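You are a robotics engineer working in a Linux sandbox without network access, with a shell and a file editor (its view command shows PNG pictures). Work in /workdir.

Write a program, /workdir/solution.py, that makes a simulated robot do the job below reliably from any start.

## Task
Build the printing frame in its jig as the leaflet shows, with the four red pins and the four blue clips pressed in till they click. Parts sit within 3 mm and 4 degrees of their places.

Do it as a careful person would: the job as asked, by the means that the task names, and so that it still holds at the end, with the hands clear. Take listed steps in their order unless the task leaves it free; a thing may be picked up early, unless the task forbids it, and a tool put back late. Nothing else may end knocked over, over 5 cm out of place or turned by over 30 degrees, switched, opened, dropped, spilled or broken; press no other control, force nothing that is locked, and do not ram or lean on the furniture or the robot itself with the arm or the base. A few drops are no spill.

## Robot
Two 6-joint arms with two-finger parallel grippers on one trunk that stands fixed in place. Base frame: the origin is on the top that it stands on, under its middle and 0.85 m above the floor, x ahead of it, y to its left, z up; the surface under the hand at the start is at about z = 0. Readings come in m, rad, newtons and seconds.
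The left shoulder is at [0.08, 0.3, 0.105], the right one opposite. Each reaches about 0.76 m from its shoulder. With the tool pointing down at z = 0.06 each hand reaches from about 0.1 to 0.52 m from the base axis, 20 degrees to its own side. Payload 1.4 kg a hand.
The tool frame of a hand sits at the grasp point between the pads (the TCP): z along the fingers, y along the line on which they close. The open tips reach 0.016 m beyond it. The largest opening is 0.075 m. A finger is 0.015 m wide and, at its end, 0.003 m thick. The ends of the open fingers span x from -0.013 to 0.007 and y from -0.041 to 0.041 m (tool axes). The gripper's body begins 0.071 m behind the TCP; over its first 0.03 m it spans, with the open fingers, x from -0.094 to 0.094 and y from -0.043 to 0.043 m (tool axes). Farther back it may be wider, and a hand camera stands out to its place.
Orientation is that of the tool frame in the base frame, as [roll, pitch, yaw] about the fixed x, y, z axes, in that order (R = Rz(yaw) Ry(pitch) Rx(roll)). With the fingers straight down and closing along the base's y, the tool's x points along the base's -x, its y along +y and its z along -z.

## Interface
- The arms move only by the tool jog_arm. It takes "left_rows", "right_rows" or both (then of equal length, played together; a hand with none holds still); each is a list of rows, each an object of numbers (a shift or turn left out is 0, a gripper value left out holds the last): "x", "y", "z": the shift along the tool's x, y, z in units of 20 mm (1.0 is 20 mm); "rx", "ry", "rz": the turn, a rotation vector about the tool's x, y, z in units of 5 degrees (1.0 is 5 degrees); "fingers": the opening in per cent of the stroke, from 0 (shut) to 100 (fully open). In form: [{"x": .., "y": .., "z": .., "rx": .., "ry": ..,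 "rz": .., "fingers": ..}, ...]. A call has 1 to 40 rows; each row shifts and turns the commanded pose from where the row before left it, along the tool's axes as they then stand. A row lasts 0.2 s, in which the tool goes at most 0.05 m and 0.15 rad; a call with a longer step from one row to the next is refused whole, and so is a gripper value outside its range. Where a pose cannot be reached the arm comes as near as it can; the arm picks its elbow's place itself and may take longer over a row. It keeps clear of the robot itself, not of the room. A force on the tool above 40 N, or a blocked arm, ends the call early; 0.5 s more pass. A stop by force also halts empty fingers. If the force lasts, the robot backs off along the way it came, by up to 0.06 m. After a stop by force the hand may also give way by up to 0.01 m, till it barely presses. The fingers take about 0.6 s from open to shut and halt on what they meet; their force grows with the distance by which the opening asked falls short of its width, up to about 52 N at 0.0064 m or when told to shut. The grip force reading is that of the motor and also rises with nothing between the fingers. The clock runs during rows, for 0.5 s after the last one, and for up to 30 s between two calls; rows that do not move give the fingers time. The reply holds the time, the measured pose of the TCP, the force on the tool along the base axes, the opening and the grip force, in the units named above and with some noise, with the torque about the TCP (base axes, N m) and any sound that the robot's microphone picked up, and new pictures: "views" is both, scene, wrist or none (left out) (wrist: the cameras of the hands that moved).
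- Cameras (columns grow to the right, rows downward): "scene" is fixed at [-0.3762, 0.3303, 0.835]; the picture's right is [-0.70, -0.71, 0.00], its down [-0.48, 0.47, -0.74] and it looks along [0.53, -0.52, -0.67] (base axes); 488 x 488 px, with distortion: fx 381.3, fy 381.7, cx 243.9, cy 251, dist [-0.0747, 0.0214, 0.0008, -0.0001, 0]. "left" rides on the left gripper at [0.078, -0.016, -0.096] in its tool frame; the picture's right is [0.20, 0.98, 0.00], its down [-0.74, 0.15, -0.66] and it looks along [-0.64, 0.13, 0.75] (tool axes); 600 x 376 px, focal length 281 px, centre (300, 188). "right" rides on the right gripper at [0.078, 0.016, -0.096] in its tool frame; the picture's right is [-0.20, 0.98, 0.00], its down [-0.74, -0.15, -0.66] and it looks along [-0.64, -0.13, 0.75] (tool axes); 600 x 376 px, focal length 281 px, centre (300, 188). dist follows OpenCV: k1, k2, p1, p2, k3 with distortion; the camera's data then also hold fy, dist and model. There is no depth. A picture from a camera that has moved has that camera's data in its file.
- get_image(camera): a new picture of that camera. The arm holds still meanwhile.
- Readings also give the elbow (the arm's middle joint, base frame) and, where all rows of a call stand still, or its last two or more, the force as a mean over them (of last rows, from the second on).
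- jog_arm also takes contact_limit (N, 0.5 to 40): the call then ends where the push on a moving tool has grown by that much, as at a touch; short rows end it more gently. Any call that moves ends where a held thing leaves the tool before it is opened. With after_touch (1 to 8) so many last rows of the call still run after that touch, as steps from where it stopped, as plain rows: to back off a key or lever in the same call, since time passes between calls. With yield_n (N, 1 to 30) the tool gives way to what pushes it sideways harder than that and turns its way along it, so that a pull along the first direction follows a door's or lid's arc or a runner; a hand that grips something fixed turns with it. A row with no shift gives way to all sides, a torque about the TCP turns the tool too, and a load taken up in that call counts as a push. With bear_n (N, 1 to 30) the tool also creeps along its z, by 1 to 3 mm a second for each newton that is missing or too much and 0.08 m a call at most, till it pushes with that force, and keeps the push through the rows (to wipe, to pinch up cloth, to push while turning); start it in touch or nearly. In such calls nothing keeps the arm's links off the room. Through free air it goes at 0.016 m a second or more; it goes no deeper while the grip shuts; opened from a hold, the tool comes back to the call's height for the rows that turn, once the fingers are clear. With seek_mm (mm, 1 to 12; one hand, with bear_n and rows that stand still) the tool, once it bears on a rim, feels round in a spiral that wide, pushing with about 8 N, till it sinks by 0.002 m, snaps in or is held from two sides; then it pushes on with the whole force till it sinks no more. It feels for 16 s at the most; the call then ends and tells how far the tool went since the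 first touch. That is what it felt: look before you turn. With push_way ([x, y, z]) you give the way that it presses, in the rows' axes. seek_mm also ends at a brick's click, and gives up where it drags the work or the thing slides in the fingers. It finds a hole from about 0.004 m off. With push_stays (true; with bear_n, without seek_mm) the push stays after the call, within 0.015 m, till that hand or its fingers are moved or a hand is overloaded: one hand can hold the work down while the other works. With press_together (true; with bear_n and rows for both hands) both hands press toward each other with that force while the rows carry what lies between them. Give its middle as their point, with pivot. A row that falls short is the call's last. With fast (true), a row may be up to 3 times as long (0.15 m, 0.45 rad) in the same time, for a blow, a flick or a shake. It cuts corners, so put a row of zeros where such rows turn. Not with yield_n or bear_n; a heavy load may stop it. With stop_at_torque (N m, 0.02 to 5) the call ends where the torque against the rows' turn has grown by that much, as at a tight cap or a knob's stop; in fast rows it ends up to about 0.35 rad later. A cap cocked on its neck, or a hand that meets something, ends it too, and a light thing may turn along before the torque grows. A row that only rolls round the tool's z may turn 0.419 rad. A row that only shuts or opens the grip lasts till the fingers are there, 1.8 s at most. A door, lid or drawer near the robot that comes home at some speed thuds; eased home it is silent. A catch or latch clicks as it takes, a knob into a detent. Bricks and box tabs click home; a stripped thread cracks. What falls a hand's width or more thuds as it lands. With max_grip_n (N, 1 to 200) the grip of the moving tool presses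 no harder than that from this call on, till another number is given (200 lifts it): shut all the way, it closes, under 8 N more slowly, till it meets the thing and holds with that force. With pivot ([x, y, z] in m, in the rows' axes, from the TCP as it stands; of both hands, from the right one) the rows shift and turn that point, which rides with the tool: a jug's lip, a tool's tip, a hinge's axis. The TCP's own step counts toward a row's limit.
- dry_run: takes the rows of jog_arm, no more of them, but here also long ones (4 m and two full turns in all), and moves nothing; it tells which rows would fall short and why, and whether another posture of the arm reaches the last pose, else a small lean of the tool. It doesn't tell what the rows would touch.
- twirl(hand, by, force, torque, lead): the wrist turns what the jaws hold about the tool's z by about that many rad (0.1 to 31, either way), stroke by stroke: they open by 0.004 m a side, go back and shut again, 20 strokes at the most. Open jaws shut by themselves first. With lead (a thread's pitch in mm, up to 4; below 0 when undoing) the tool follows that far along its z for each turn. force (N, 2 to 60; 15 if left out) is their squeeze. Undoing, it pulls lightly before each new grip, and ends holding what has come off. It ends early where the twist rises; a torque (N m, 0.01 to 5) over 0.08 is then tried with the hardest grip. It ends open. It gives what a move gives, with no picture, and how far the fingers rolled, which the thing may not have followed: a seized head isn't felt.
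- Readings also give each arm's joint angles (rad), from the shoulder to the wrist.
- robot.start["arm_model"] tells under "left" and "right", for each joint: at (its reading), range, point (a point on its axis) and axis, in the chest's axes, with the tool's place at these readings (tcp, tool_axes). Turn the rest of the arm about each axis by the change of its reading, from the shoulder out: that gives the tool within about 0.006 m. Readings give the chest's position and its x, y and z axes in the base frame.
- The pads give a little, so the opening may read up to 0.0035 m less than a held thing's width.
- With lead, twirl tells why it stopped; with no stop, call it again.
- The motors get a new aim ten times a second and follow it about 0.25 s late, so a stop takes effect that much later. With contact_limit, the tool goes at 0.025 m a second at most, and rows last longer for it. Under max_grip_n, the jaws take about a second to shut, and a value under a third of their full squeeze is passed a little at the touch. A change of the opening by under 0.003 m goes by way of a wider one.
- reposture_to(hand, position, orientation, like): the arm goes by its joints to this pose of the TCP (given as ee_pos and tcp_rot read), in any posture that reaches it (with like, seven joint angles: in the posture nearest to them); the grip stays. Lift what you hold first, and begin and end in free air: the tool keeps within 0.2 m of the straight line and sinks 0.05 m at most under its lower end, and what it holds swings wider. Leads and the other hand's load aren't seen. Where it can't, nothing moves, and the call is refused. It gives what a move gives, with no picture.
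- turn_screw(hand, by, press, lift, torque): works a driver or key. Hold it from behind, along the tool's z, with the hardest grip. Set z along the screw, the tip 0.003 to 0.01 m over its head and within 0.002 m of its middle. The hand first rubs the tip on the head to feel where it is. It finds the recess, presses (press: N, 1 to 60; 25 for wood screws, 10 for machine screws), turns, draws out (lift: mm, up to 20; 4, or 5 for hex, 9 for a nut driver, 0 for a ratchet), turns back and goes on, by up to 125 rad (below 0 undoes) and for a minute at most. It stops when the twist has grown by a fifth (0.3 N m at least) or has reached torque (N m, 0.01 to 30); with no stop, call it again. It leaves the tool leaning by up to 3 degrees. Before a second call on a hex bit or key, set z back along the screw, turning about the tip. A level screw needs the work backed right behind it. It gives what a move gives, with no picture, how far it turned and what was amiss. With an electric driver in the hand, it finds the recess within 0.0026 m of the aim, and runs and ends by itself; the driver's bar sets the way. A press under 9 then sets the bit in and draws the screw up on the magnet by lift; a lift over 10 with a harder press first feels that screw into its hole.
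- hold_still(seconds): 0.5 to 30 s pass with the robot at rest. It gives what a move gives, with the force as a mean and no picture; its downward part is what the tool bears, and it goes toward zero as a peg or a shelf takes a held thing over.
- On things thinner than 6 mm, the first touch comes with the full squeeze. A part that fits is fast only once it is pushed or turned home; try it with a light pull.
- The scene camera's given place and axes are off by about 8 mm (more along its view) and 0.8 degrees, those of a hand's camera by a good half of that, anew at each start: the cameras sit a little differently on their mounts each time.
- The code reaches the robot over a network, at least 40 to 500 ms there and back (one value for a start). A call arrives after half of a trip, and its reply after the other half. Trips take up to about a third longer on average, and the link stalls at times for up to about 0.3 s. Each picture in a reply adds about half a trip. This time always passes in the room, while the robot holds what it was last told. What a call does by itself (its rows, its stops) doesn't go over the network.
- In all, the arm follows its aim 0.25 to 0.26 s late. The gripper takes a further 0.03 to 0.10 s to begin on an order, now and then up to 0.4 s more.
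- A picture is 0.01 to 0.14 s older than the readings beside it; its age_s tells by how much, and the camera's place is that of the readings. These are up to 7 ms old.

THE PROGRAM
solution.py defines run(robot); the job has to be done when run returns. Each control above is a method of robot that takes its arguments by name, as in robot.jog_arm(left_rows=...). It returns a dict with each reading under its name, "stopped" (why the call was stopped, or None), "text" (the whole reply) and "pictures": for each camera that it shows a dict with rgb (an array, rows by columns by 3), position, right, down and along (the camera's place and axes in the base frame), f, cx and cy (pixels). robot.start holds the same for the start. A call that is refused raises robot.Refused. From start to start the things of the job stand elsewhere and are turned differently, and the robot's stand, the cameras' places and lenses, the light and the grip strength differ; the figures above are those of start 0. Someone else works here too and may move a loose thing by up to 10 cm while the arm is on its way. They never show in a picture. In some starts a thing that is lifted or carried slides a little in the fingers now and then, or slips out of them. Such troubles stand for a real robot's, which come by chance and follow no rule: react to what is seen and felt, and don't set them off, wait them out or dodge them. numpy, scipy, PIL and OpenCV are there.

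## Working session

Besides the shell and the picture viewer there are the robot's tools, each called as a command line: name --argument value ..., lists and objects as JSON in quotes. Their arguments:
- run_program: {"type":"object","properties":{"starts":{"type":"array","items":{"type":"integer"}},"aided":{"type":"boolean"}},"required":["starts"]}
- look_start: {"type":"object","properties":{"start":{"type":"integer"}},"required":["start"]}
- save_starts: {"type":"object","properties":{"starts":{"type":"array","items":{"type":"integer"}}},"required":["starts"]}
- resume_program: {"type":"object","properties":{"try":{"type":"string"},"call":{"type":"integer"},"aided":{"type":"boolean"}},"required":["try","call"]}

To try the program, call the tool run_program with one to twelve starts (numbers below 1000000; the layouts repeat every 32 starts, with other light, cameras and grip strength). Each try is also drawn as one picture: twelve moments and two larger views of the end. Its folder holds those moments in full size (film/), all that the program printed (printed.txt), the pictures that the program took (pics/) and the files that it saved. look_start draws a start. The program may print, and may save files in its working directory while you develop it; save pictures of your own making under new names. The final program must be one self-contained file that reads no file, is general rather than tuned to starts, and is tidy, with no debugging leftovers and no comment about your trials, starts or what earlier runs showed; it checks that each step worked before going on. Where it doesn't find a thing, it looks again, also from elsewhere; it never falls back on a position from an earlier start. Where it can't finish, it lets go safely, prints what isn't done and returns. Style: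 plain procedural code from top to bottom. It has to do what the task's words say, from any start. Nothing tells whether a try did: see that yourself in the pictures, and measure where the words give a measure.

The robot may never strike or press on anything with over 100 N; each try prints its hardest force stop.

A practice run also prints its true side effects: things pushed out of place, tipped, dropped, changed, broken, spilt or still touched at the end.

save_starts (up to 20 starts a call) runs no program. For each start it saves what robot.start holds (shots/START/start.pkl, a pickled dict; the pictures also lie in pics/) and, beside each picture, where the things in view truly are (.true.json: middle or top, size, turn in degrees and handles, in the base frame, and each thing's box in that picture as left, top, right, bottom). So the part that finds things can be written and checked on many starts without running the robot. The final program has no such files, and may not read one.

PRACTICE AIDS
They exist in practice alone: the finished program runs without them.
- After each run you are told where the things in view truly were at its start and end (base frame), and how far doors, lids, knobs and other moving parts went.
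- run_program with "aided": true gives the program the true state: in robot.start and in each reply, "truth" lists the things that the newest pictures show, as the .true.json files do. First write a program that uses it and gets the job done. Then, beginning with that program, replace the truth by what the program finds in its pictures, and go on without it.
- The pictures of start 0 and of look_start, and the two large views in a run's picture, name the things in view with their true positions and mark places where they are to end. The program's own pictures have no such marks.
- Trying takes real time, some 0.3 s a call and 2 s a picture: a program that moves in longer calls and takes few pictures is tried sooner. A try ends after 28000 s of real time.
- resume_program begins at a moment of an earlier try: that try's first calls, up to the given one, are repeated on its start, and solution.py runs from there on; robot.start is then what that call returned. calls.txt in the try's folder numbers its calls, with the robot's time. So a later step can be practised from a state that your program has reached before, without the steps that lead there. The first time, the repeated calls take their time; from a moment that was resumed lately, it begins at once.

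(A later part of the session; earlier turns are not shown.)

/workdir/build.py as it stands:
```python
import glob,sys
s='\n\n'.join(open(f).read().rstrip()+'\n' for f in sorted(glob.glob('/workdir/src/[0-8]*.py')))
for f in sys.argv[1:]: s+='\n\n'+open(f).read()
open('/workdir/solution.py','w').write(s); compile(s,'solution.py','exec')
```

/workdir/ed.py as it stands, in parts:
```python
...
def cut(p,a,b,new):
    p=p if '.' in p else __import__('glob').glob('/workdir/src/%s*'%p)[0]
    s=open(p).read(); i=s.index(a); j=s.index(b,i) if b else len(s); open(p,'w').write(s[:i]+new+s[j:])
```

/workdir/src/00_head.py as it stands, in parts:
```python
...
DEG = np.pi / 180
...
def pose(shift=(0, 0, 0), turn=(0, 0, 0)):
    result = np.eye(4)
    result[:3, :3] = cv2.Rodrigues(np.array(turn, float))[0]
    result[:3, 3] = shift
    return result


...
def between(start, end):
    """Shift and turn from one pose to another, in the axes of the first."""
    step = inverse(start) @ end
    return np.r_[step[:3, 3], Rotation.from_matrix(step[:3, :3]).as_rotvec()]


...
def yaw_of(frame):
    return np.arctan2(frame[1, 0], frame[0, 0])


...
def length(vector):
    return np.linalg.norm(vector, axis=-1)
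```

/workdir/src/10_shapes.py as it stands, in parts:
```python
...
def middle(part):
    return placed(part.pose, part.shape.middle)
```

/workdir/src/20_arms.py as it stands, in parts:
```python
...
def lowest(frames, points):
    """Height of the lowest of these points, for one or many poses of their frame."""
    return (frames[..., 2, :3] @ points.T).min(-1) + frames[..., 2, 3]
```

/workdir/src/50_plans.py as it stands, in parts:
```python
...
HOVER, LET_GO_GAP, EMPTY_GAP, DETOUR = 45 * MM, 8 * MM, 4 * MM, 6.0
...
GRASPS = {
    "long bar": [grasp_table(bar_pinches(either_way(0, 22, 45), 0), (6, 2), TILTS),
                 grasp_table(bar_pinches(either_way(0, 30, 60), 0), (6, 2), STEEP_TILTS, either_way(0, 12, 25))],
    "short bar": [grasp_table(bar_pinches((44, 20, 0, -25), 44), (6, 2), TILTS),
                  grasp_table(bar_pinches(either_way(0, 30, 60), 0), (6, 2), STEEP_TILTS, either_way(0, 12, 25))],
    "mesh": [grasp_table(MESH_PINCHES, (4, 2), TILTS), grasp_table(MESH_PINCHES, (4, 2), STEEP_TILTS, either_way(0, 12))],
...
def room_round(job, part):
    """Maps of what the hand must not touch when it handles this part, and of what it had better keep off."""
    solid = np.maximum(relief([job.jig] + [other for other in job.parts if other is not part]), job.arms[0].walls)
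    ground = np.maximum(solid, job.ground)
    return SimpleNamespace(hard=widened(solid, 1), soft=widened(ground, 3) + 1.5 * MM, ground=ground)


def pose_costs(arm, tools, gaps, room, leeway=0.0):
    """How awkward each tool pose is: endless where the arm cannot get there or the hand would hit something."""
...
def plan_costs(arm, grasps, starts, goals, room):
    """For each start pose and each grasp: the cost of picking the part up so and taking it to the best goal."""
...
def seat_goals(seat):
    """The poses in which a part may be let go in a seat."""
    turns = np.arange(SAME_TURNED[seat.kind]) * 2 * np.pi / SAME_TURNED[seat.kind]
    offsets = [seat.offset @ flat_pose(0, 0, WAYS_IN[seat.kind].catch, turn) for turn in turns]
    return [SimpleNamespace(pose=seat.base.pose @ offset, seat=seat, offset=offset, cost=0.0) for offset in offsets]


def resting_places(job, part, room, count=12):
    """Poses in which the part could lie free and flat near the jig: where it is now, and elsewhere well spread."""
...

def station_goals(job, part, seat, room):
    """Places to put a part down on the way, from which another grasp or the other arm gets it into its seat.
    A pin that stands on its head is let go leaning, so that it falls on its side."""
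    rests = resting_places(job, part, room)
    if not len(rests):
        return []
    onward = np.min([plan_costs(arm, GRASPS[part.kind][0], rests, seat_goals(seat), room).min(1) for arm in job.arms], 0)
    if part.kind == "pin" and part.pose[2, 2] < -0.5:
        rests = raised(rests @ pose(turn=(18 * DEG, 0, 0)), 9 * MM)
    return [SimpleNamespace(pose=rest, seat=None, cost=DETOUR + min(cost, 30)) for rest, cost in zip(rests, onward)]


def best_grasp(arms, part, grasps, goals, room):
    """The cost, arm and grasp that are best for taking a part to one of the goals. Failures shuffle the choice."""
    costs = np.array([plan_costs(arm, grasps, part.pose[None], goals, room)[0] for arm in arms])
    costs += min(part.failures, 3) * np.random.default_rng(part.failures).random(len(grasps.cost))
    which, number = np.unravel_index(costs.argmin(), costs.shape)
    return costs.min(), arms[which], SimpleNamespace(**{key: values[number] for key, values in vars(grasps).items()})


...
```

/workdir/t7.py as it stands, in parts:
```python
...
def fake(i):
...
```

```bash
cd /workdir; cat src/60_handling* src/80_run*; cat devrun.py x2.py t7.py t18.py
```

```text
# ---------------------------------------------------------------- measuring at close range

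def others_than(job, part):
    return [other for other in [job.jig, *job.parts]
            if other is not part and not (part.kind == "frame" and other.kind in IN_FRAME)]


def refit(job, view, part, guess, doubt, reaches=(7, 16, 35), enough=0.8):
    """Fits a part near where it is thought to be, casting wider if need be."""
    fits = []
    for reach in reaches:
        fits.append(best_fit(part.kind, [view], [guess], doubt * max(1, reach / 10), reach, others_than(job, part), enough - 0.1))
        if fits[-1].quality > enough:
            break
    return max(fits, key=lambda seen: seen.quality)


def anchor(job, view):
    """Corrects a view's poses by where it shows the work, and returns what takes them back to the arm's."""
    seen = refit(job, view, job.work, job.work.pose, np.array([1.5, 1.5, 1.5, 5, 5, 5]) * 1e-3, (6, 12), 0.7)
    drift = seen.pose @ inverse(job.work.pose) if is_good(seen, 0.45, 40) else np.eye(4)
    view.tool, view.camera = inverse(drift) @ view.tool, inverse(drift) @ view.camera
    return drift


def measure_grip(job, arm, view):
    """Notes how the load sits in the fingers. It lies flat between the pads, but may slide or swing along them."""
    if arm.gap < EMPTY_GAP:
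        raise Stuck(f"the {arm.load.kind} has slipped out of the fingers")
    slip = between(np.eye(4), arm.grip @ inverse(arm.planned_grip)) * (1, 0, 1, 0, 1, 0)
    guess = nudged(np.eye(4), slip) @ arm.planned_grip
    doubt = carried_over(guess) * (2.5 * MM, 1 * MM, 2.5 * MM, 0.005 if "bar" in arm.load.kind else 0.03, 0.08, 0.02)
    seen = refit(job, view, arm.load, view.tool @ guess, doubt, enough=0.65)
    if is_good(seen, 0.42, 7):
        arm.grip = inverse(view.tool) @ seen.pose
    arm.load.pose = view.tool @ arm.grip


def lose(job, part):
    """Gives up a part's pose, so that it will be searched for."""
    job.parts[:] = [other for other in job.parts if other is not part]
    job.last_loss = middle(part)[:2]


def sits(kind, place, frame):
    """Whether a part with this pose has gone into its place."""
    corners = SHAPES[kind].corners if kind != "pin" else np.array([(0, 0, 2), (0, 0, 27)]) * MM
    turns = np.arange(SAME_TURNED[kind]) * 2 * np.pi / SAME_TURNED[kind]
    shifts = min((placed(inverse(place) @ frame @ flat_pose(0, 0, 0, turn), corners) - corners for turn in turns),
                 key=lambda shifts: length(shifts).max())
    way = WAYS_IN[kind]
    return np.abs(shifts[:, :2]).max() < way.leeway and -way.depth - way.catch < shifts[:, 2].min() <= shifts[:, 2].max() < way.depth


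# ---------------------------------------------------------------- picking up

def pick(job, part, seat):
    """Looks at a part from just above, grasps it, lifts it and measures it in the fingers."""
    course = plan(job, part, seat, job.arms)
    arm = course.arm
    make_way(job, arm)
    for _ in range(3):
        travel(arm, backed_off(part.pose @ course.grasp.pose, HOVER), opening=course.grasp.opening, picture=True)
        seen = refit(job, look(arm), part, part.pose, np.r_[3 * MM, 3 * MM, 2 * MM, 0.6 * KINDS[part.kind].doubt[3:]])
        if not is_good(seen):
            lose(job, part)
            raise Stuck(f"the {part.kind} is no longer where it was")
        part.pose = tidied(part.kind, seen.pose)
        course = plan(job, part, seat, [arm])
        tool = part.pose @ course.grasp.pose
        if miss(arm, backed_off(tool, HOVER)) < 12 * MM:
            break
    else:
        travel(arm, backed_off(tool, HOVER))
    higher, above = backed_off(tool, 32 * MM), backed_off(tool, 18 * MM)
    drive(arm, line(arm, tool_of(arm), higher) + line(arm, higher, above), opening=course.grasp.opening)
    settle(arm, above, 1.2 * MM, 3)
    drive(arm, line(arm, tool_of(arm), tool, 5 * MM), free=False)
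    settle(arm, tool, 1.2 * MM, 2, free=False)
    send(arm, [], opening=0)
    if abs(arm.gap - course.grasp.width) > 5 * MM:
        raise Stuck(f"the fingers missed the {part.kind}")
    arm.load, arm.picked_at, arm.planned_grip = part, tool_of(arm), inverse(course.grasp.held)
    arm.grip, part.seat = inverse(tool_of(arm)) @ tool @ arm.planned_grip, None
    drive(arm, line(arm, tool_of(arm), backed_off(tool, 35 * MM), 6 * MM), picture=True)
    measure_grip(job, arm, look(arm))
    return course


# ---------------------------------------------------------------- putting down

def sight_goal(job, arm, goal):
    """Measures the load and its seat in one picture, and returns the goal's pose as this arm has it."""
    view = look(arm)
    measure_grip(job, arm, view)
    drift = anchor(job, view)
    arm.load.pose, base = view.tool @ arm.grip, goal.seat.base
    if base is not job.work:
        seen = refit(job, view, base, base.pose, np.array([1.2, 1.2, 0.3, 3, 2, 8]) * 1e-3, (4, 8), 0.7)
        if is_good(seen, 0.5) and length(between(base.pose, seen.pose)[:3]) < 5 * MM:
            base.pose = levelled(seen.pose, base.pose[2, 3])
            return drift @ seen.pose @ goal.offset
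    return drift @ base.pose @ goal.offset


def line_up(job, arm, goal, step):
    """Brings the load to this step from its goal, with a look from close by. Returns the goal's pose."""
    for _ in range(4):
        place = sight_goal(job, arm, goal)
        tool = place @ step @ inverse(arm.grip)
        if miss(arm, tool) < 3 * MM:
            break
        drive(arm, line(arm, tool_of(arm), tool, 6 * MM), picture=True)
    settle(arm, tool, 0.7 * MM, 8)
    return place


def let_go(arm):
    """Opens the fingers a little and lifts them clear, with a picture."""
    if arm.load:
        arm.load.pose, arm.load = tool_of(arm) @ arm.grip, None
    send(arm, [], opening=arm.gap + LET_GO_GAP + 3 * MM)
    drive(arm, line(arm, tool_of(arm), backed_off(tool_of(arm), HOVER), 8 * MM), picture=True)


def put_down(job, arm, goal):
    """Takes the load to a free place and lowers it there."""
    travel(arm, raised(goal.pose, 15 * MM) @ inverse(arm.grip), picture=True)
    measure_grip(job, arm, look(arm))
    drive(arm, line(arm, tool_of(arm), raised(goal.pose, -1 * MM) @ inverse(arm.grip), 4 * MM), free=False)


def put_in(job, arm, goal):
    """Takes the load to its seat and lowers it until it is seen to have gone in.
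    Each further try allows for the last one's miss, and aims a little elsewhere."""
    kind, allowance = arm.load.kind, np.zeros(2)
    way = WAYS_IN[kind]
    travel(arm, raised(goal.pose @ way.steps[0], 14 * MM) @ inverse(arm.grip), picture=True)
    for attempt in range(8):
        aside = flat_pose(*allowance + 0.2 * MM * attempt * np.array([np.cos(2.4 * attempt), np.sin(2.4 * attempt)]), 0)
        place = line_up(job, arm, goal, aside @ way.steps[0])
        tools = [tool_of(arm)] + [place @ aside @ step @ inverse(arm.grip) for step in way.steps[1:]]
        with contextlib.suppress(Stuck):
            drive(arm, sum((line(arm, *pair, 2.5 * MM) for pair in zip(tools, tools[1:])), []), free=False, picture=True)
        place = sight_goal(job, arm, goal)
        held = tool_of(arm) @ arm.grip
        if sits(kind, place, held):
            return
        allowance = np.clip(allowance - 0.4 * between(place, held)[:2], -1.5 * MM, 1.5 * MM)
        lift = (place @ way.steps[0])[2, 3] + 6 * MM - lowest(held, SHAPES[kind].corners)
        drive(arm, line(arm, tool_of(arm), raised(tool_of(arm), max(lift, 6 * MM)), 4 * MM), picture=True)
    raise Stuck(f"the {kind} does not go into its place")


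def check_seat(job, view, part, seat):
    """Measures a part that has been let go, and notes whether it sits in its seat."""
    anchor(job, view)
    seen = refit(job, view, part, part.pose, np.array([2, 2, 3, 30, 30, 20]) * 1e-3)
    part.seat, place = None, seat_pose(seat)
    if is_good(seen, 0.5):
        part.pose = seen.pose
        if sits(part.kind, raised(place, WAYS_IN[part.kind].catch), part.pose):
            part.seat, part.home = seat, not WAYS_IN[part.kind].catch
    if part.seat and seat.base is job.jig:
        seen = refit(job, view, part, levelled(part.pose, place[2, 3]), np.array([2, 2, 0.2, 1, 1, 20]) * 1e-3, (4,))
        part.pose = levelled(seen.pose, place[2, 3])


# ---------------------------------------------------------------- pressing

HELD_FORCES, FORCES = (10, 16, 20, 24), (12, 18, 22, 26, 30, 34, 38)
PRESSES = np.array([flat_pose(0, 0, 0, spin * DEG) @ pose(turn=(0, np.pi + tilt * DEG, 0))
                    @ pose((np.clip(tilt / 2, -5, 5) * MM - 2.35 * MM, 0, -TIP - 0.5 * MM))
                    for spin in range(0, 360, 15) for tilt in (0, 6, -6, 12, -12, 20, -20, 28, -28)])


def bearing(arm, angles):
    """How far the aim has to lie beyond these angles for each newton that the fingertips press down."""
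    frames = links(arm, angles)
    return -jacobian(frames, placed(frames[-1], (2.35 * MM, 0, TIP)))[2] / STIFFNESS


def top_of(part):
    return pose(placed(part.pose, (0, 0, part.shape.corners[:, 2].max())))


def plan_press(job, part):
    """The arm, and the tool's pose from the part's top, that suit pressing best."""
    room, options, shuffle = room_round(job, part), [], np.random.default_rng(part.failures)
    for arm in job.arms:
        tools = top_of(part) @ PRESSES
        for cost, angles, press_pose in zip(pose_costs(arm, tools, 0.0, room), angles_for(arm, tools), PRESSES):
            if np.isfinite(cost) and joint_room(arm, angles + (push := 30 * bearing(arm, angles))) > 0.03:
                cost += (length(push[3:]) / 0.12) ** 2 + 1.5 * arm.parked + 0.15 * length(angles - angles_of(arm))
                cost += min(part.failures, 2) * shuffle.random()
                options.append((cost, arm, press_pose))
    if not options:
        raise Stuck(f"no way to press the {part.kind} was found")
    return min(options, key=lambda option: option[0])[1:]


def heard(job, sound):
    return sum(arm.sounds.count(sound) for arm in job.arms)


def has_clicked(job):
    return heard(job, "snap") > job.clicks


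def bear_down(job, arm, forces):
    """Pushes down with each force in turn until there is a click, and eases off."""
    touching, per_newton = arm.aim, bearing(arm, angles_of(arm))
    with contextlib.suppress(Stuck):
        for force in forces:
            if not has_clicked(job):
                send(arm, list(np.linspace(arm.aim, touching + force * per_newton, 3)[1:]), rest=2)
        send(arm, list(np.linspace(arm.aim, touching + 3 * per_newton, 5)[1:]))


def press(job, part, seat):
    """Presses a part with the shut fingertips. If it stays high without a click, it has to be put in anew."""
    arm, press_pose = plan_press(job, part)
    make_way(job, arm)
    travel(arm, raised(top_of(part) @ press_pose, 16 * MM), opening=0, picture=True)
    tool = anchor(job, look(arm)) @ top_of(part) @ press_pose
    settle(arm, raised(tool, 6 * MM), 1.2 * MM, 4)
    drive(arm, line(arm, tool_of(arm), raised(tool, -3 * MM), 3 * MM), free=False)
    bear_down(job, arm, FORCES)
    drive(arm, line(arm, tool_of(arm), raised(tool, HOVER), 6 * MM), free=False, picture=not has_clicked(job))
    if not has_clicked(job):
        check_seat(job, look(arm), part, seat)
        if middle(part)[2] - placed(seat_pose(seat), part.shape.middle)[2] > 5 * MM:
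            part.seat = None
        raise Stuck(f"the {part.kind} did not click")
# ---------------------------------------------------------------- the job

def new_job(robot):
    """work is what the next part goes into, clicks counts those of the parts that are known to be home."""
    job = SimpleNamespace(arms=[new_arm(robot, name) for name in ("right", "left")], jig=None, work=None, parts=[],
                          ground=None, last_loss=None, clicks=0)
    for arm in job.arms:
        arm.walls = walls_round((0.25, -0.3))
    return job


def free_hands(job):
    """After a mishap: puts back what a hand still holds, and lifts the hands clear."""
    for arm in job.arms:
        if arm.load:
            send(arm, [], opening=0)
        if arm.load and arm.gap < EMPTY_GAP:
            arm.load.pose = tool_of(arm) @ arm.grip
            lose(job, arm.load)
            arm.load = None
        if arm.load:
            travel(arm, backed_off(arm.picked_at, 30 * MM))
            drive(arm, line(arm, tool_of(arm), raised(arm.picked_at, 0.5 * MM), 5 * MM), free=False)
            let_go(arm)
        elif not arm.parked and lowest(tool_of(arm), bulk(arm)) < 50 * MM:
            let_go(arm)


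def move_part(job, part, seat):
    """Takes a loose part into its seat, or else to a place from which that can be done."""
    course = pick(job, part, seat)
    arm = course.arm
    goal = best_goal(job, arm, seat, course)
    (put_in if goal.seat else put_down)(job, arm, goal)
    upright = tool_of(arm)[2, 2] < -np.cos(23 * DEG) and abs(course.grasp.held[0, 3]) < 8 * MM
    if goal.seat and WAYS_IN[part.kind].catch and upright:
        bear_down(job, arm, HELD_FORCES)
    let_go(arm)
    if goal.seat and part.kind != "mesh" and not has_clicked(job):
        check_seat(job, look(arm), part, seat)


def fill_seat(job, seats):
    """Gets a part home in the first of these seats, trying anew after mishaps."""
    seat, part, mishap = seats[0], None, None
    for _ in range(16):
        try:
            free_hands(job)
            if part and near_seat(part, seat) and has_clicked(job):
                part.pose, part.seat, part.home, job.clicks = seat_pose(seat), seat, True, heard(job, "snap")
            if not any(part is other for other in job.parts):
                if job.last_loss is not None or not loose(job, seat.kind):
                    search(job, [seat.kind])
                part = choose_part(job, loose(job, seat.kind), seats)
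            if near_seat(part, seat) and not part.seat:
                check_seat(job, look_down_on(job, middle(part), 0.13 + part.shape.size), part, seat)
                part.failures += not part.seat
            if part.home:
                return
            if part.seat:
                press(job, part, seat)
            else:
                move_part(job, part, seat)
        except (Stuck, job.arms[0].robot.Refused) as trouble:
            mishap = trouble
            if part:
                part.failures += 1
                part = part if part.seat or near_seat(part, seat) else None
    raise Stuck(mishap or f"the {seat.kind} does not stay in its place")


def press_again(job):
    """If a pin or clip was heard to pop out, presses them in turn until as many have clicked anew."""
    pressed = [(part, part.seat) for part in stock(job, "clip") + stock(job, "pin")]
    for part, seat in 2 * pressed:
        job.clicks = heard(job, "snap")
        if job.clicks - heard(job, "pop") < len(pressed):
            with contextlib.suppress(Stuck):
                press(job, part, seat)
    if heard(job, "snap") - heard(job, "pop") < len(pressed):
        raise Stuck("a pin or clip has come undone")


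def run(robot):
    job = new_job(robot)
    try:
        survey(job)
        for kind in PLACES:
            seats = seats_for(job, kind)
            for first in range(len(seats)):
                fill_seat(job, seats[first:])
        press_again(job)
    except (Stuck, robot.Refused) as trouble:
        print("Gave up:", trouble)
    finish(job)


def finish(job):
    """Lets go, takes the hands clear, and tells what is left undone."""
    for step, subject in [(free_hands, job)] + [(park, arm) for arm in job.arms]:
        try:
            step(subject)
        except (Stuck, job.arms[0].robot.Refused) as trouble:
            print("The hands may not be clear:", trouble)
    undone = {kind: KINDS[kind].count - sum(part.home for part in stock(job, kind)) for kind in PLACES}
    print("Not fitted: " + ", ".join(f"{count} x {kind}" for kind, count in undone.items() if count)
          if any(undone.values()) else "The frame is built.")
"""dev helpers appended to the built program"""
import pickle,time,sys,os,copy
np.set_printoptions(precision=4,suppress=True,linewidth=200)
DEV=SimpleNamespace(n=0,t=0,log=[],f=None,last=None,view=None,stuck=0,cap=14)
def tr(*a):
    if DEV.f is None: DEV.f=open('trace.txt','w')
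    print('%d %.0fs'%(DEV.n,DEV.t),*a,file=DEV.f,flush=True)
def mm(v,d=1): return ' '.join('%.*f'%(d,x*1000) for x in np.ravel(v))
def st(v): return mm(v[:3])+' | '+' '.join('%.1f'%(x/DEG) for x in v[3:])
class Rec:
    def __init__(s,robot): s.r=robot; s.start=robot.start; s.Refused=robot.Refused
    def __getattr__(s,n):
        if n=='r' or n.startswith('__'): raise AttributeError(n)
        def f(**k):
            r=getattr(s.r,n)(**k); DEV.n+=1; DEV.t=r.get('t',DEV.t); DEV.last=r
            DEV.log.append(('call',DEV.n,n,k,{a:b for a,b in r.items() if a!='pictures'}))
            if r.get('stopped'): tr('STOPPED',r['stopped'])
            for a in r:
                if 'hear' in a: tr('SOUND',r[a])
            if 'short by' in r['text']: tr('SHORT',[l for l in r['text'].split('\n') if 'short by' in l][0][-110:])
            return r
        return f
def save_log(): pickle.dump(DEV.log,open('log.pkl','wb'))
def slim(job):
    j=copy.copy(job); j.arms=[copy.copy(a) for a in job.arms]
    for a in j.arms: a.robot=None; a.picture=None; a.reply=None; a.walls=None
    j.ground=np.packbits(job.ground>0) if job.ground is not None else None
    return j
class P(pickle.Pickler):
    def persistent_id(s,o):
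        if isinstance(o,SimpleNamespace) and hasattr(o,'pieces'): return [k for k,v in SHAPES.items() if v is o][0]
class U(pickle.Unpickler):
    def persistent_load(s,k): return SHAPES[k]
def checkpoint(job,tag,extra=None):
    P(open('ck_%d.pkl'%DEV.n,'wb')).dump((slim(job),extra)); tr('CHECKPOINT',tag)
def unpack(path):
    job,extra=U(open(path,'rb')).load()
    job.ground=np.float32(np.unpackbits(job.ground)[:MAP_X.size].reshape(MAP_X.shape)*BOARD)
    for a in job.arms: a.walls=walls_round(job.jig.pose[:2,3])
    job.__dict__.setdefault('work',job.jig)
    for a in job.arms: a.__dict__.setdefault('sounds','')
    for p in job.parts: p.__dict__.setdefault('home',bool(p.seat))
    return job,extra
def restore(robot,path):
    job,extra=unpack(path); DEV.n=int(path.split('_')[-1][:-4])
    for a in job.arms: a.robot=robot; take_readings(a,robot.start); regain(a); a.bias*=0; a.picture=None
    return job,extra
def wrap(name,after):
    f=globals()[name]
    def g(*a,**k):
        r=f(*a,**k); after(r,*a,**k); return r
    globals()[name]=g
def _look(v,arm):
    v.n=DEV.n; v.name=arm.name; v.gap=arm.gap
    DEV.log.append(('view',DEV.n,arm.name,dict(tool=v.tool,camera=v.camera,gap=arm.gap,readings=v.readings,way=v.way,focal=v.focal,centre=v.centre)))
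def _refit(s,job,view,part,guess,*a,**k):
    tr('  fit',part.kind,'pic',view.n,'q%.2f/%d'%(s.quality,s.hits),st(between(guess,s.pose)))
    DEV.log.append(('fit',view.n,view.name,dict(kind=part.kind,guess=guess,pose=s.pose,tool=view.tool,camera=view.camera,doubt=a[0],q=s.quality,others=[(o.kind,o.pose) for o in others_than(job,part)])))
def _drive(r,arm,path,*a,**k):
    if len(path): tr('  drive',arm.name[0],len(path),'err',st(between(tool_at(arm,path[-1]),tool_of(arm))),'dq',mm(angles_of(arm)-path[-1],0),'bias',mm(arm.bias,0),'way',''.join('-0+'[int(w)+1] for w in arm.way))
def _plan(c,job,part,seats,arms):
    g=c.grasp; tr('plan',part.kind,mm(middle(part),0),'tilt %.0f'%(tilt_of(part.pose)/DEG),c.arm.name,'cost %.1f'%c.cost,'skew %.0f'%(length(between(g.pose,g.held)[3:])/DEG),'tooltilt %.0f'%(180-tilt_of(part.pose@g.pose)/DEG),'open',mm(g.opening,0),len(c.goals))
wrap('look',_look); wrap('refit',_refit); wrap('drive',_drive); wrap('plan',_plan)
wrap('measure_grip',lambda r,job,arm,view: tr('  grip gap',mm(arm.gap),'mid',mm(placed(arm.grip,arm.load.shape.middle))))
wrap('sight_goal',lambda t,job,arm,goal: tr('  at',st(between(t,tool_of(arm)@arm.grip))))
wrap('sits',lambda r,kind,place,frame: tr('sits',kind,r,st(between(place,frame))))
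wrap('plan_press',lambda r,job,part: tr('press',r[0].name,'tilt %.0f'%(180-tilt_of(r[1])/DEG)))
wrap('best_goal',lambda g,job,arm,seats,c: tr('goal',mm(g.pose[:3,3],0),'seat' if g.seat else 'station'))
def _send(r,arm,aims,**k):
    if k.get('rest')==2: tr('  push',mm(tool_of(arm)[:3,3]),arm.reply[arm.name+'_force'])
wrap('send',_send)
def _init(s,*a):
    Exception.__init__(s,*a); tr('STUCK',*a); DEV.stuck+=1
    if DEV.stuck>DEV.cap: print('too many:',*a); raise SystemExit
Stuck.__init__=_init
wrap('survey',lambda r,job: [tr('found',p.kind,mm(middle(p),0),'yaw %.0f tilt %.0f'%(yaw_of(p.pose)/DEG,tilt_of(p.pose)/DEG)) for p in [job.jig]+job.parts])
wrap('sight_jig',lambda s,view,guess: tr('  jig',view.n,s and 'q%.2f/%d '%(s.quality,s.hits)+st(between(guess,s.pose))))
wrap('calibrate',lambda r,job,arm,d: tr('errors',*[mm(arm.errors[s],0)+' /' for s in(AT_FOOT,ZERO,MOUNT)]))
def truth(reply,name): return [t for t in reply.get('truth',[]) if name in t['name']]

def carry_on(robot,job,seats=None,until=None):
    try:
        for kind in PLACES:
            done=sum(p.home for p in stock(job,kind))
            if done==KINDS[kind].count: continue
            if not seats or seats[0].kind!=kind: seats=seats_for(job,kind)[done:]
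            while seats:
                fill_seat(job,seats); seats=seats[1:]; checkpoint(job,kind,seats)
            if kind==until: break
        else: press_again(job)
    except (Stuck,robot.Refused) as e: print('GAVE UP',e)
    finish(job)
def run(robot):
    robot=Rec(robot)
    try:
        job=new_job(robot); survey(job); checkpoint(job,'survey'); carry_on(robot,job)
    finally: save_log()
# offline planner check on the true layouts
from dbg import *
import json,time
NAMES={'long frame bar':'long bar','short frame bar':'short bar','yellow mesh panel':'mesh','red corner pin':'pin','blue mesh clip':'clip'}
def fake(i):
    s=pickle.load(open(f'shots/{i}/start.pkl','rb')); rb=SimpleNamespace(start=s,Refused=KeyError,reposture_to=lambda **k:s)
    T=json.load(open(f'shots/{i}/pics/000_scene.true.json'))['things']
    job=SimpleNamespace(arms=[new_arm(rb,n) for n in('right','left')],parts=[])
    my=[t for t in T if 'mesh panel board' in t['name']] or [t for t in T if 'yellow' in t['name']]
    jy=min((-.05,-.15,-.25),key=lambda y:abs(my[0]['centre'][1]-.295-y)); jx=.312
    if i in(15,17,19,29): jx=.262; jy=-.2 if i!=17 else -.3
    if i==20: jy=-.3; jx=.312
    job.jig=new_part('jig',flat_pose(jx,jy,0,90*DEG))
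    job.work=job.jig
    for a in job.arms: a.walls=walls_round((jx,jy))
    job.ground=np.float32(((abs(MAP_X-jx-.039)<.17)&(abs(MAP_Y-jy+.31)<.135)|(abs(MAP_X-jx-.075)<.135)&(abs(MAP_Y-jy-.295)<.12))*BOARD)
    job.parts.append(new_part('pin rack',flat_pose(jx-.025,jy+.295,.008,90*DEG)))
    for t in T:
        if t['name'] not in NAMES: continue
        k=NAMES[t['name']]; sh=SHAPES[k]; best=None
        for az in (np.arange(72)*5*DEG if t['tilt']>1 else [0]):
            F=pose(turn=t['tilt']*DEG*np.array([np.cos(az),np.sin(az),0]))@flat_pose(0,0,0,t['yaw']*DEG); F[:3,3]=t['centre']-placed(F,sh.middle)
            c=clash(job.ground,F,sh.skin)+3*abs(lowest(F,sh.corners)-max(0,t['foot_top_z'][0]))+(1e-3*np.cos(az-i) if k=='pin' else 0)
            if best is None or c<best[0]: best=c,F
        job.parts.append(new_part(k,tidied(k,best[1])))
    return job
if __name__=='__main__':
  for i in map(int,sys.argv[1:]):
    job=fake(i); out=[]; t0=time.time()
    for kind in('long bar','short bar','pin','mesh','clip'):
        seats=seats_for(job,kind); out.append('|')
        while seats:
            loose=[p for p in stock(job,kind) if not p.seat]
            if not loose: break
            part=choose_part(job,loose,seats)
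            for k in range(4):
                try: c=plan(job,part,seats[0],job.arms)
                except Stuck: out.append('XX%s%s/%d'%(kind,middle(part)[:2].round(2),tilt_of(part.pose)/DEG)); break
                G=c.grasp; arm=c.arm; arm.grip=inverse(G.held); arm.load=part; arm.gap=G.width; sk=length(between(G.pose,G.held)[3:])/DEG
                g=best_goal(job,arm,seats[0],c); tl=180-tilt_of(part.pose@G.pose)/DEG
                out.append('%s%.0f'%(arm.name[0],c.cost)+('t%d'%round(tl) if tl>3 else '')+('e' if arm.gap>.05 else '')+('k%d'%round(sk) if sk>1 else '')+('' if g.seat is seats[0] else 'H' if g.seat else 'S'))
                part.pose=tidied(kind,g.pose)
                if g.seat is seats[0]: break
                if kind=='pin' and not g.seat and part.pose[2,2]<-.1: part.pose=raised(part.pose,-.009)@pose(turn=(-18*DEG,0,0))
            part.seat=seats.pop(0); part.pose=seat_pose(part.seat)
    print(i,'%.0fs'%(time.time()-t0),*out,flush=True)
from t7 import *
for i in (18,26,6):
    job=fake(i); job.parts=[p for p in job.parts if p.kind=='clip']; arm=job.arms[0]
    p=max(job.parts,key=lambda p:length(middle(p)[:2]-(.06,-.3))); print(i,[middle(q).round(3) for q in job.parts],'yaw',yaw_of(p.pose)/DEG,'normal',p.pose[:3,2],'radial',np.arctan2(*(middle(p)[:2]-(.06,-.3))[::-1])/DEG)
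    G=GRASPS['clip'][1]; tools=p.pose@G.pose; room=room_round(job,p)
    m1=joint_room(arm,angles_for(arm,tools)); m2=joint_room(arm,angles_for(arm,backed_off(tools,HOVER))); sk=hand_skin(G.opening)
    c=clash(room.hard,tools,sk); g=clash(room.ground,tools,sk); t=np.arccos(-tools[:,2,2])/DEG
    ok=np.flatnonzero(m1>.05); ok=ok[np.argsort(c[ok])][:6]
    for k in ok: print('  m %.2f %.2f clash %.1f ground %.1f tilt %.0f skew %.0f w %.0f'%(m1[k],m2[k],c[k]*1e3,g[k]*1e3,t[k],length(between(G.pose[k],G.held[k])[3:])/DEG,G.width[k]*1e3))
```

```bash
cd /workdir; export OMP_NUM_THREADS=1; cat dbg.py ed.py; python3 build.py devrun.py x2.py; cat > t19.py <<'E'
from t7 import *
for i in (18,26):
    job=fake(i); job.parts=[p for p in job.parts if p.kind=='clip']; arm=job.arms[0]
    p=max(job.parts,key=lambda p:length(middle(p)[:2]-(.06,-.3))); print(i,middle(p).round(3),'yaw',yaw_of(p.pose)/DEG,'normal',p.pose[:3,2],'radial',np.arctan2(*(middle(p)[:2]-(.06,-.3))[::-1])/DEG)
    G=GRASPS['clip'][1]; tools=p.pose@G.pose; room=room_round(job,p)
    c=pose_costs(arm,tools,G.opening,room)
    ok=np.flatnonzero(np.isfinite(c)); print(len(ok))
    for k in ok[:12]: print('  c %.1f tilt %.0f rel %.0f skew %.0f w %.0f'%(c[k],np.arccos(-tools[k,2,2])/DEG,np.arccos(-G.held[k,2,2])/DEG,length(between(G.pose[k],G.held[k])[3:])/DEG,G.width[k]*1e3), G.held[k][:3,2].round(2))
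E
python3 t19.py; python3 t18.py
```

```text
import glob,pickle,sys,cv2,numpy as np
np.set_printoptions(precision=4,suppress=True,linewidth=170)
for _f in sorted(glob.glob('/workdir/src/[0-8]*.py')): exec(compile(open(_f).read(),_f,'exec'))
def u8(v): return np.ascontiguousarray(np.clip(v.rgb[...,::-1],0,255).astype(np.uint8))
def draw(view,items,others=(),s=3,crop=True,pad=25):
    im=cv2.resize(u8(view),None,fx=s,fy=s,interpolation=cv2.INTER_CUBIC); A=[]
    for shape,T in items:
        p,n,k,_=edges_of_pieces(view,shape,T,others)
        if not len(p): continue
        px,_=project(view,placed(T,p)); m,t,_=find_edges(view,px,n,k,2); A.append(px)
        for a,mm,tt in zip(px,m,t):
            c=(0,255,0) if tt>.5 and abs(mm)<.9 else (255,0,255) if tt>.5 else (255,255,0)
            cv2.circle(im,tuple(((a+.5)*s*16-8).astype(int)),20,c,-1,cv2.LINE_AA,4)
    if crop and A:
        A=np.vstack(A); lo=np.maximum(A.min(0)-pad,0).astype(int)*s; hi=(A.max(0)+pad).astype(int)*s; im=im[lo[1]:hi[1],lo[0]:hi[0]]
    return im
def sheet(ims,out='/workdir/v/a.png',W=1800):
    rows=[[]];w=0
    for i in ims:
        i=i[:,:W]
        if w+i.shape[1]>W: rows.append([]);w=0
        rows[-1].append(i);w+=i.shape[1]
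    R=[]
    for r in rows:
        H=max(i.shape[0] for i in r); a=np.hstack([cv2.copyMakeBorder(i,0,H-i.shape[0],0,0,0) for i in r]); R.append(cv2.copyMakeBorder(a,0,2,0,W-a.shape[1],0))
    cv2.imwrite(out,np.vstack(R))
class Replay:
    class Refused(Exception): pass
    def __init__(s,run): s.log=pickle.load(open(run+'/log.pkl','rb')); s.start=s.log[0][2]; s.i=0
    def jog_arm(s,**k):
        s.i+=1; return s.log[s.i][2]
def views_of(run):
    """all pictures of a logged run as views, with fresh arms; way from the commanded joint path"""
    rb=Replay(run); arms={n:new_arm(rb,n) for n in('left','right')}; V=[]; lag=[]
    cmd={n:links(a,a.readings)[-1] for n,a in arms.items()}; qa={n:a.readings.copy() for n,a in arms.items()}
    for i,(nm,k,r) in enumerate(rb.log[1:],1):
        for n,a in arms.items():
            if n+'_rows' not in k: continue
            for w in k[n+'_rows']:
                cmd[n]=cmd[n]@pose([w.get(c,0)*.02 for c in 'xyz'],[w.get(c,0)*5*DEG for c in('rx','ry','rz')]); q=plain_joints(a,cmd[n])
                a.way=np.where(abs(q-qa[n])>1e-4,np.sign(q-qa[n]),a.way); qa[n]=q
            take_readings(a,r); lag.append((n,a.way.copy(),qa[n]-a.readings,a.readings.copy(),i))
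            if n in (r.get('pictures') or {}):
                v=look(a); v.arm=a; v.i=i; v.reply=r; v.name=n; V.append(v)
    return arms,V,lag
def sub(p,*pairs):
    p=p if '.' in p else __import__('glob').glob('/workdir/src/%s*'%p)[0]
    s=open(p).read()
    for a,b in pairs:
        assert a in s,(p,a); s=s.replace(a,b)
    open(p,'w').write(s)
def cut(p,a,b,new):
    p=p if '.' in p else __import__('glob').glob('/workdir/src/%s*'%p)[0]
    s=open(p).read(); i=s.index(a); j=s.index(b,i) if b else len(s); open(p,'w').write(s[:i]+new+s[j:])
18 [ 0.544 -0.692  0.009] yaw -61.37040993994967 normal [ 0.1736 -0.      0.9848] radial -39.004613195924534
26
  c 7.7 tilt 43 rel 49 skew 10 w 22 [ 0.75  0.   -0.66]
  c 7.7 tilt 43 rel 49 skew 10 w 22 [ 0.75  0.   -0.66]
  c 7.5 tilt 43 rel 49 skew 10 w 22 [ 0.75  0.   -0.66]
  c 7.5 tilt 43 rel 49 skew 10 w 22 [ 0.75  0.   -0.66]
  c 6.4 tilt 42 rel 49 skew 22 w 22 [ 0.75  0.   -0.66]
  c 6.4 tilt 42 rel 49 skew 22 w 22 [ 0.75  0.   -0.66]
  c 5.8 tilt 42 rel 49 skew 22 w 22 [ 0.75  0.   -0.66]
  c 5.8 tilt 42 rel 49 skew 22 w 22 [ 0.75  0.   -0.66]
  c 6.0 tilt 40 rel 49 skew 34 w 22 [ 0.75  0.   -0.66]
  c 6.0 tilt 40 rel 49 skew 34 w 22 [ 0.75  0.   -0.66]
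  c 5.4 tilt 40 rel 49 skew 34 w 22 [ 0.75  0.   -0.66]
  c 5.4 tilt 40 rel 49 skew 34 w 22 [ 0.75  0.   -0.66]
26 [ 0.516 -0.699  0.012] yaw -59.46263616957966 normal [ 0.1723 -0.1446  0.9744] radial -41.18592516570964
30
  c 3.6 tilt 36 rel 49 skew 10 w 22 [ 0.75  0.   -0.66]
  c 3.6 tilt 36 rel 49 skew 10 w 22 [ 0.75  0.   -0.66]
  c 3.6 tilt 36 rel 49 skew 10 w 22 [ 0.75  0.   -0.66]
  c 3.6 tilt 36 rel 49 skew 10 w 22 [ 0.75  0.   -0.66]
  c 3.5 tilt 36 rel 49 skew 22 w 22 [ 0.75  0.   -0.66]
  c 3.5 tilt 36 rel 49 skew 22 w 22 [ 0.75  0.   -0.66]
  c 3.5 tilt 36 rel 49 skew 22 w 22 [ 0.75  0.   -0.66]
  c 3.5 tilt 36 rel 49 skew 22 w 22 [ 0.75  0.   -0.66]
  c 7.8 tilt 45 rel 57 skew 34 w 22 [ 0.84  0.   -0.54]
  c 7.8 tilt 45 rel 57 skew 34 w 22 [ 0.84  0.   -0.54]
  c 4.0 tilt 37 rel 49 skew 0 w 22 [ 0.75  0.   -0.66]
  c 3.9 tilt 37 rel 49 skew 0 w 22 [ 0.75  0.   -0.66]
18 [array([ 0.544, -0.692,  0.009]), array([ 0.33 , -0.676,  0.013]), array([ 0.424, -0.681,  0.013]), array([ 0.57 , -0.584,  0.006])] yaw -61.37040993994967 normal [ 0.1736 -0.      0.9848] radial -39.004613195924534
  m 0.12 -1.00 clash -7.7 ground -3.7 tilt 32 skew 34 w 22
  m 0.12 -1.00 clash -7.4 ground -4.4 tilt 32 skew 34 w 22
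  m 0.19 -1.00 clash -7.3 ground -0.6 tilt 34 skew 22 w 22
  m 0.62 0.47 clash -7.2 ground -2.0 tilt 40 skew 34 w 22
  m 0.12 -1.00 clash -6.9 ground -0.7 tilt 35 skew 10 w 22
  m 0.62 0.47 clash -6.9 ground -2.0 tilt 40 skew 34 w 22
26 [array([ 0.434, -0.605,  0.013]), array([ 0.566, -0.594,  0.006]), array([ 0.358, -0.683,  0.013]), array([ 0.516, -0.699,  0.012])] yaw -59.46263616957966 normal [ 0.1723 -0.1446  0.9744] radial -41.18592516570964
  m 0.32 -1.00 clash -12.5 ground -1.8 tilt 38 skew 10 w 22
  m 0.32 -1.00 clash -12.1 ground -5.8 tilt 38 skew 10 w 22
  m 0.51 0.29 clash -11.4 ground -4.9 tilt 37 skew 34 w 22
  m 0.51 0.29 clash -11.4 ground -5.2 tilt 37 skew 34 w 22
  m 0.32 -1.00 clash -10.6 ground 0.2 tilt 38 skew 10 w 22
  m 0.48 0.24 clash -10.4 ground -2.4 tilt 37 skew 0 w 22
6 [array([ 0.324, -0.66 ,  0.013]), array([ 0.584, -0.607,  0.006]), array([ 0.356, -0.717,  0.01 ]), array([ 0.531, -0.712,  0.01 ])] yaw 132.3438266665285 normal [-0.0272 -0.1541  0.9877] radial -41.17731184955188
  m 0.26 -0.15 clash -9.1 ground -1.2 tilt 41 skew 34 w 22
  m 0.26 -0.15 clash -8.9 ground -3.7 tilt 41 skew 34 w 22
  m 0.30 -0.01 clash -8.7 ground -5.7 tilt 35 skew 10 w 22
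  m 0.55 0.40 clash -8.6 ground -0.7 tilt 41 skew 22 w 22
  m 0.38 0.13 clash -8.5 ground -5.5 tilt 36 skew 0 w 22
  m 0.30 -0.01 clash -8.3 ground -5.3 tilt 35 skew 10 w 22
```

```bash
cd /workdir; export OMP_NUM_THREADS=1; python3 - <<'E'
from ed import *
cut('50','def station_goals','def best_grasp','''def station_goals(job, part, seat, room):
    """Places to put a part down on the way, from which another grasp or the other arm gets it into its seat.
    A pin that stands on its head is let go leaning, so that it tips onto its side; a clip may be let go on one end."""
    rests, goals = resting_places(job, part, room), []
    if not len(rests):
        return goals
    onward = np.min([plan_costs(arm, GRASPS[part.kind][0], rests, seat_goals(seat), room).min(1) for arm in job.arms], 0)
    leans = [(0, 0), (0, 12), (0, -12)] if part.kind == "clip" else [(18 * (part.pose[2, 2] < -0.5), 0)]
    for roll, pitch in leans:
        leaning = rests @ pose(turn=(roll * DEG, pitch * DEG, 0))
        leaning[:, 2, 3] += lowest(rests, part.shape.corners) - lowest(leaning, part.shape.corners)
        goals += [SimpleNamespace(pose=rest, seat=None, cost=DETOUR + min(cost, 30) + abs(pitch) / 4)
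                  for rest, cost in zip(leaning, onward)]
    return goals


''')
E
python3 t7.py 18 26 6 3
```

```text
18 8s | r1 r1 | r0 r1t10 | r2t10 r0 l5t35 r0 | r1t10 | r10t35e r3t20 r19t40k34S r1 r1t10
26 8s | r1 r1 | r1 r1 | r2t10 r0 r1t10 l2t10 | r1t10 | r10t35e r2t10 r16t36k10S r1 r2t10
6 10s | r1t15 r1 | r0 r7S r1 | r1 r1 r1t10 r1 | r1t10 | r13t35k22 r14t36S r1 r5t19 r1
3 11s | r1 r0 | r7t4S r1 r1 | l18t30k10S r8t35 r8t36 l7t35 r1 | l2t10 | r9t28e r1 r9t35 r4t23
```

```bash
cd /workdir; python3 build.py devrun.py x2.py; cat tf.sh tt.py sv.py
```

```text
#!/bin/bash
# tf.sh RUN [from] [to] : short trace
grep -v " drive\|  jig\|found\|fit jig\|fit frame\|grip gap\|  fit\|push" runs/*$1/trace.txt | awk -v a=${2:-0} -v b=${3:-9999} '$1>=a && $1<=b' | cut -c1-${W:-110}
# python3 tt.py run word [from to] : truth changes of things whose name has the word
import pickle,sys,glob
run=glob.glob('runs/*'+sys.argv[1])[0]; a,b=(int(x) for x in (sys.argv[3:5] or (0,9999)))
last={}
for e in pickle.load(open(run+'/log.pkl','rb')):
    if e[0]=='call' and e[4].get('truth') and a<=e[1]<=b:
        s=[(t['name'].split()[0][:5],*[round(x*1000) for x in t['centre']],'yaw',t.get('yaw'),'tilt',t.get('tilt'),'foot',round(t['foot_top_z'][0]*1000)) for t in e[4]['truth'] if any(w in t['name'] for w in sys.argv[2].split(',')) and 'board' not in t['name']]
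        n=[x for x in s if x not in last]
        for x in n: last[x]=1
        if n: print(e[1],' ; '.join(' '.join(map(str,x)) for x in n))
# python3 sv.py run pic[,pic..] [scale] : overlays of the fits made in these pictures
from dbg import *
def load(run): return pickle.load(open(run+'/log.pkl','rb'))
def view_of(run,L,n,f=None):
    e=[e for e in L if e[0]=='view' and e[1]==n][0]; d=e[3]
    fs=sorted(glob.glob(run+'/pics/*.png'),key=lambda f:int(f.split('/')[-1].split('_')[0])); ns=[x[1] for x in L if x[0]=='call' and x[3].get('views')=='wrist']
    p=fs[ns.index(n)-len(ns)]
    v=SimpleNamespace(rgb=cv2.imread(p)[...,::-1].copy(),keyed={},name=e[2],side=1 if e[2]=='left' else -1,n=n,**d)
    v.hand=[walls_of(q) for q in finger_parts(v.gap)+[box_corners(HAND_BODY[0])]]
    grey=np.median(v.rgb[cv2.erode(1-unblocked(v),np.ones((41,41)))>.9]+3.0,axis=0); v.rgb=np.float32(v.rgb*np.clip(grey.mean()/grey,.85,1.15))
    if f: v.tool,v.camera=f['tool'],f['camera']
    return v
def oth(f): return [new_part(k,p) for k,p in f['others']]
def overlay(run,L,n,s=2,which='pose'):
    v=view_of(run,L,n); im=cv2.resize(u8(v),None,fx=s,fy=s,interpolation=cv2.INTER_CUBIC)
    for e in L:
        if e[0]=='fit' and e[1]==n:
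            f=e[3]; v.tool,v.camera=f['tool'],f['camera']; p,nn,k,_=edges_of_pieces(v,SHAPES[f['kind']],f[which],oth(f))
            if not len(p): continue
            px,_=project(v,placed(f[which],p)); m,t,_=find_edges(v,px,nn,k,2)
            for a,mm,tt in zip(px,m,t):
                c=(0,255,0) if tt>.5 and abs(mm)<.9 else (255,0,255) if tt>.5 else (255,255,0)
                cv2.circle(im,tuple(((a+.5)*s*16-8).astype(int)),18,c,-1,cv2.LINE_AA,4)
    cv2.putText(im,run[5:]+' '+str(n),(5,20),0,.6,(255,255,255)); return im
if __name__=='__main__':
    ims=[]; s=1.5; which='pose'; a=sys.argv[1:]
    if a[0][0]=='-': s=float(a[0][1:]); a=a[1:]
    if a[0]=='guess': which='guess'; a=a[1:]
    for run,ns in zip(a[::2],a[1::2]):
        run=glob.glob('runs/*'+run)[0]; L=load(run); ims+=[overlay(run,L,int(n),s,which) for n in ns.split(',')]
    sheet(ims,W=int(min(len(ims),max(1,1800//int(600*s)))*600*s))
```

run_program --starts '[0,3,5,6,8,13,17,18,19,23]' --aided true

```text
start 0: the simulator could not run this start; take another

start 3: the simulator could not run this start; take another

start 5: the simulator could not run this start; take another

start 6: the simulator could not run this start; take another

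start 8: the simulator could not run this start; take another

start 13: the program ran to its end; ended at 4063 s after 686 calls; force stops 0; side effects: none; picture: runs/024_start13/film.png
truly, at the start (base frame, m): long frame bar middle [0.131, -0.514, 0.021], turned 60.0 degrees; short frame bar middle [0.415, -0.355, 0.02], turned -180.0 degrees; long frame bar middle [0.263, -0.46, 0.024], turned 90.0 degrees; short frame bar middle [0.415, -0.419, 0.02], turned 0.0 degrees; yellow mesh panel middle [0.405, 0.119, 0.016], turned -93.0 degrees; red corner pin middle [0.245, 0.219, 0.012], turned 165.0 degrees; blue mesh clip middle [0.312, -0.621, 0.01], turned -86.0 degrees; red corner pin middle [0.247, 0.073, 0.017], turned -107.0 degrees; blue mesh clip middle [0.445, -0.625, 0.005], turned -49.0 degrees; red corner pin middle [0.169, 0.025, 0.017], turned -78.0 degrees; blue mesh clip middle [0.531, -0.598, 0.011], turned -65.0 degrees; red corner pin middle [0.233, 0.113, 0.017], turned 134.0 degrees; blue mesh clip middle [0.54, -0.493, 0.01], turned 46.0 degrees; mesh panel board middle [0.387, 0.145, 0.016], turned -90.0 degrees; sample screen middle [0.425, 0.47, 0.013], turned -90.0 degrees; frame bar board middle [0.351, -0.46, 0.004], turned -90.0 degrees
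truly, at the end (base frame, m): long frame bar middle [0.397, -0.15, 0.032], turned 90.0 degrees; short frame bar middle [0.313, -0.035, 0.028], turned -180.0 degrees; long frame bar middle [0.227, -0.15, 0.032], turned -90.0 degrees; short frame bar middle [0.312, -0.265, 0.028], turned 0.0 degrees; yellow mesh panel middle [0.411, 0.132, 0.016], turned -95.0 degrees; blue mesh clip middle [0.312, -0.622, 0.01], turned -86.0 degrees; red corner pin middle [0.397, -0.265, 0.035], turned -125.0 degrees; blue mesh clip middle [0.445, -0.625, 0.005], turned -49.0 degrees; red corner pin middle [0.227, -0.265, 0.035], turned -138.0 degrees; blue mesh clip middle [0.531, -0.598, 0.011], turned -65.0 degrees; red corner pin middle [0.398, -0.035, 0.036], turned 34.0 degrees; blue mesh clip middle [0.54, -0.493, 0.01], turned 46.0 degrees; small squeegee middle [0.237, 0.47, 0.034], turned -90.0 degrees; sample screen middle [0.425, 0.47, 0.013], turned -90.0 degrees; mesh panel board middle [0.394, 0.159, 0.016], turned -92.0 degrees; front panel of the first station middle [0.127, -0.782, 0.0], its own corners [[0.088, -0.624, 0.0], [0.084, -0.925, 0.0], [0.19, -0.949, 0.0], [0.202, -0.63, 0.0]], 100% lying open
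truly, parts that move: first near wing screw turns from 0 (shut) to 180 (open) degrees: 0 at the start, 0 to 0 on the way, 0 at the end; first near register stop slides from -40 (shut) to 40 (open) mm: 0 at the start, 0 to 0 on the way, 0 at the end
too many: the left arm has no place to look from

start 17: the simulator could not run this start; take another

start 18: the simulator could not run this start; take another

start 19: the simulator could not run this start; take another

start 23: the simulator could not run this start; take another
```

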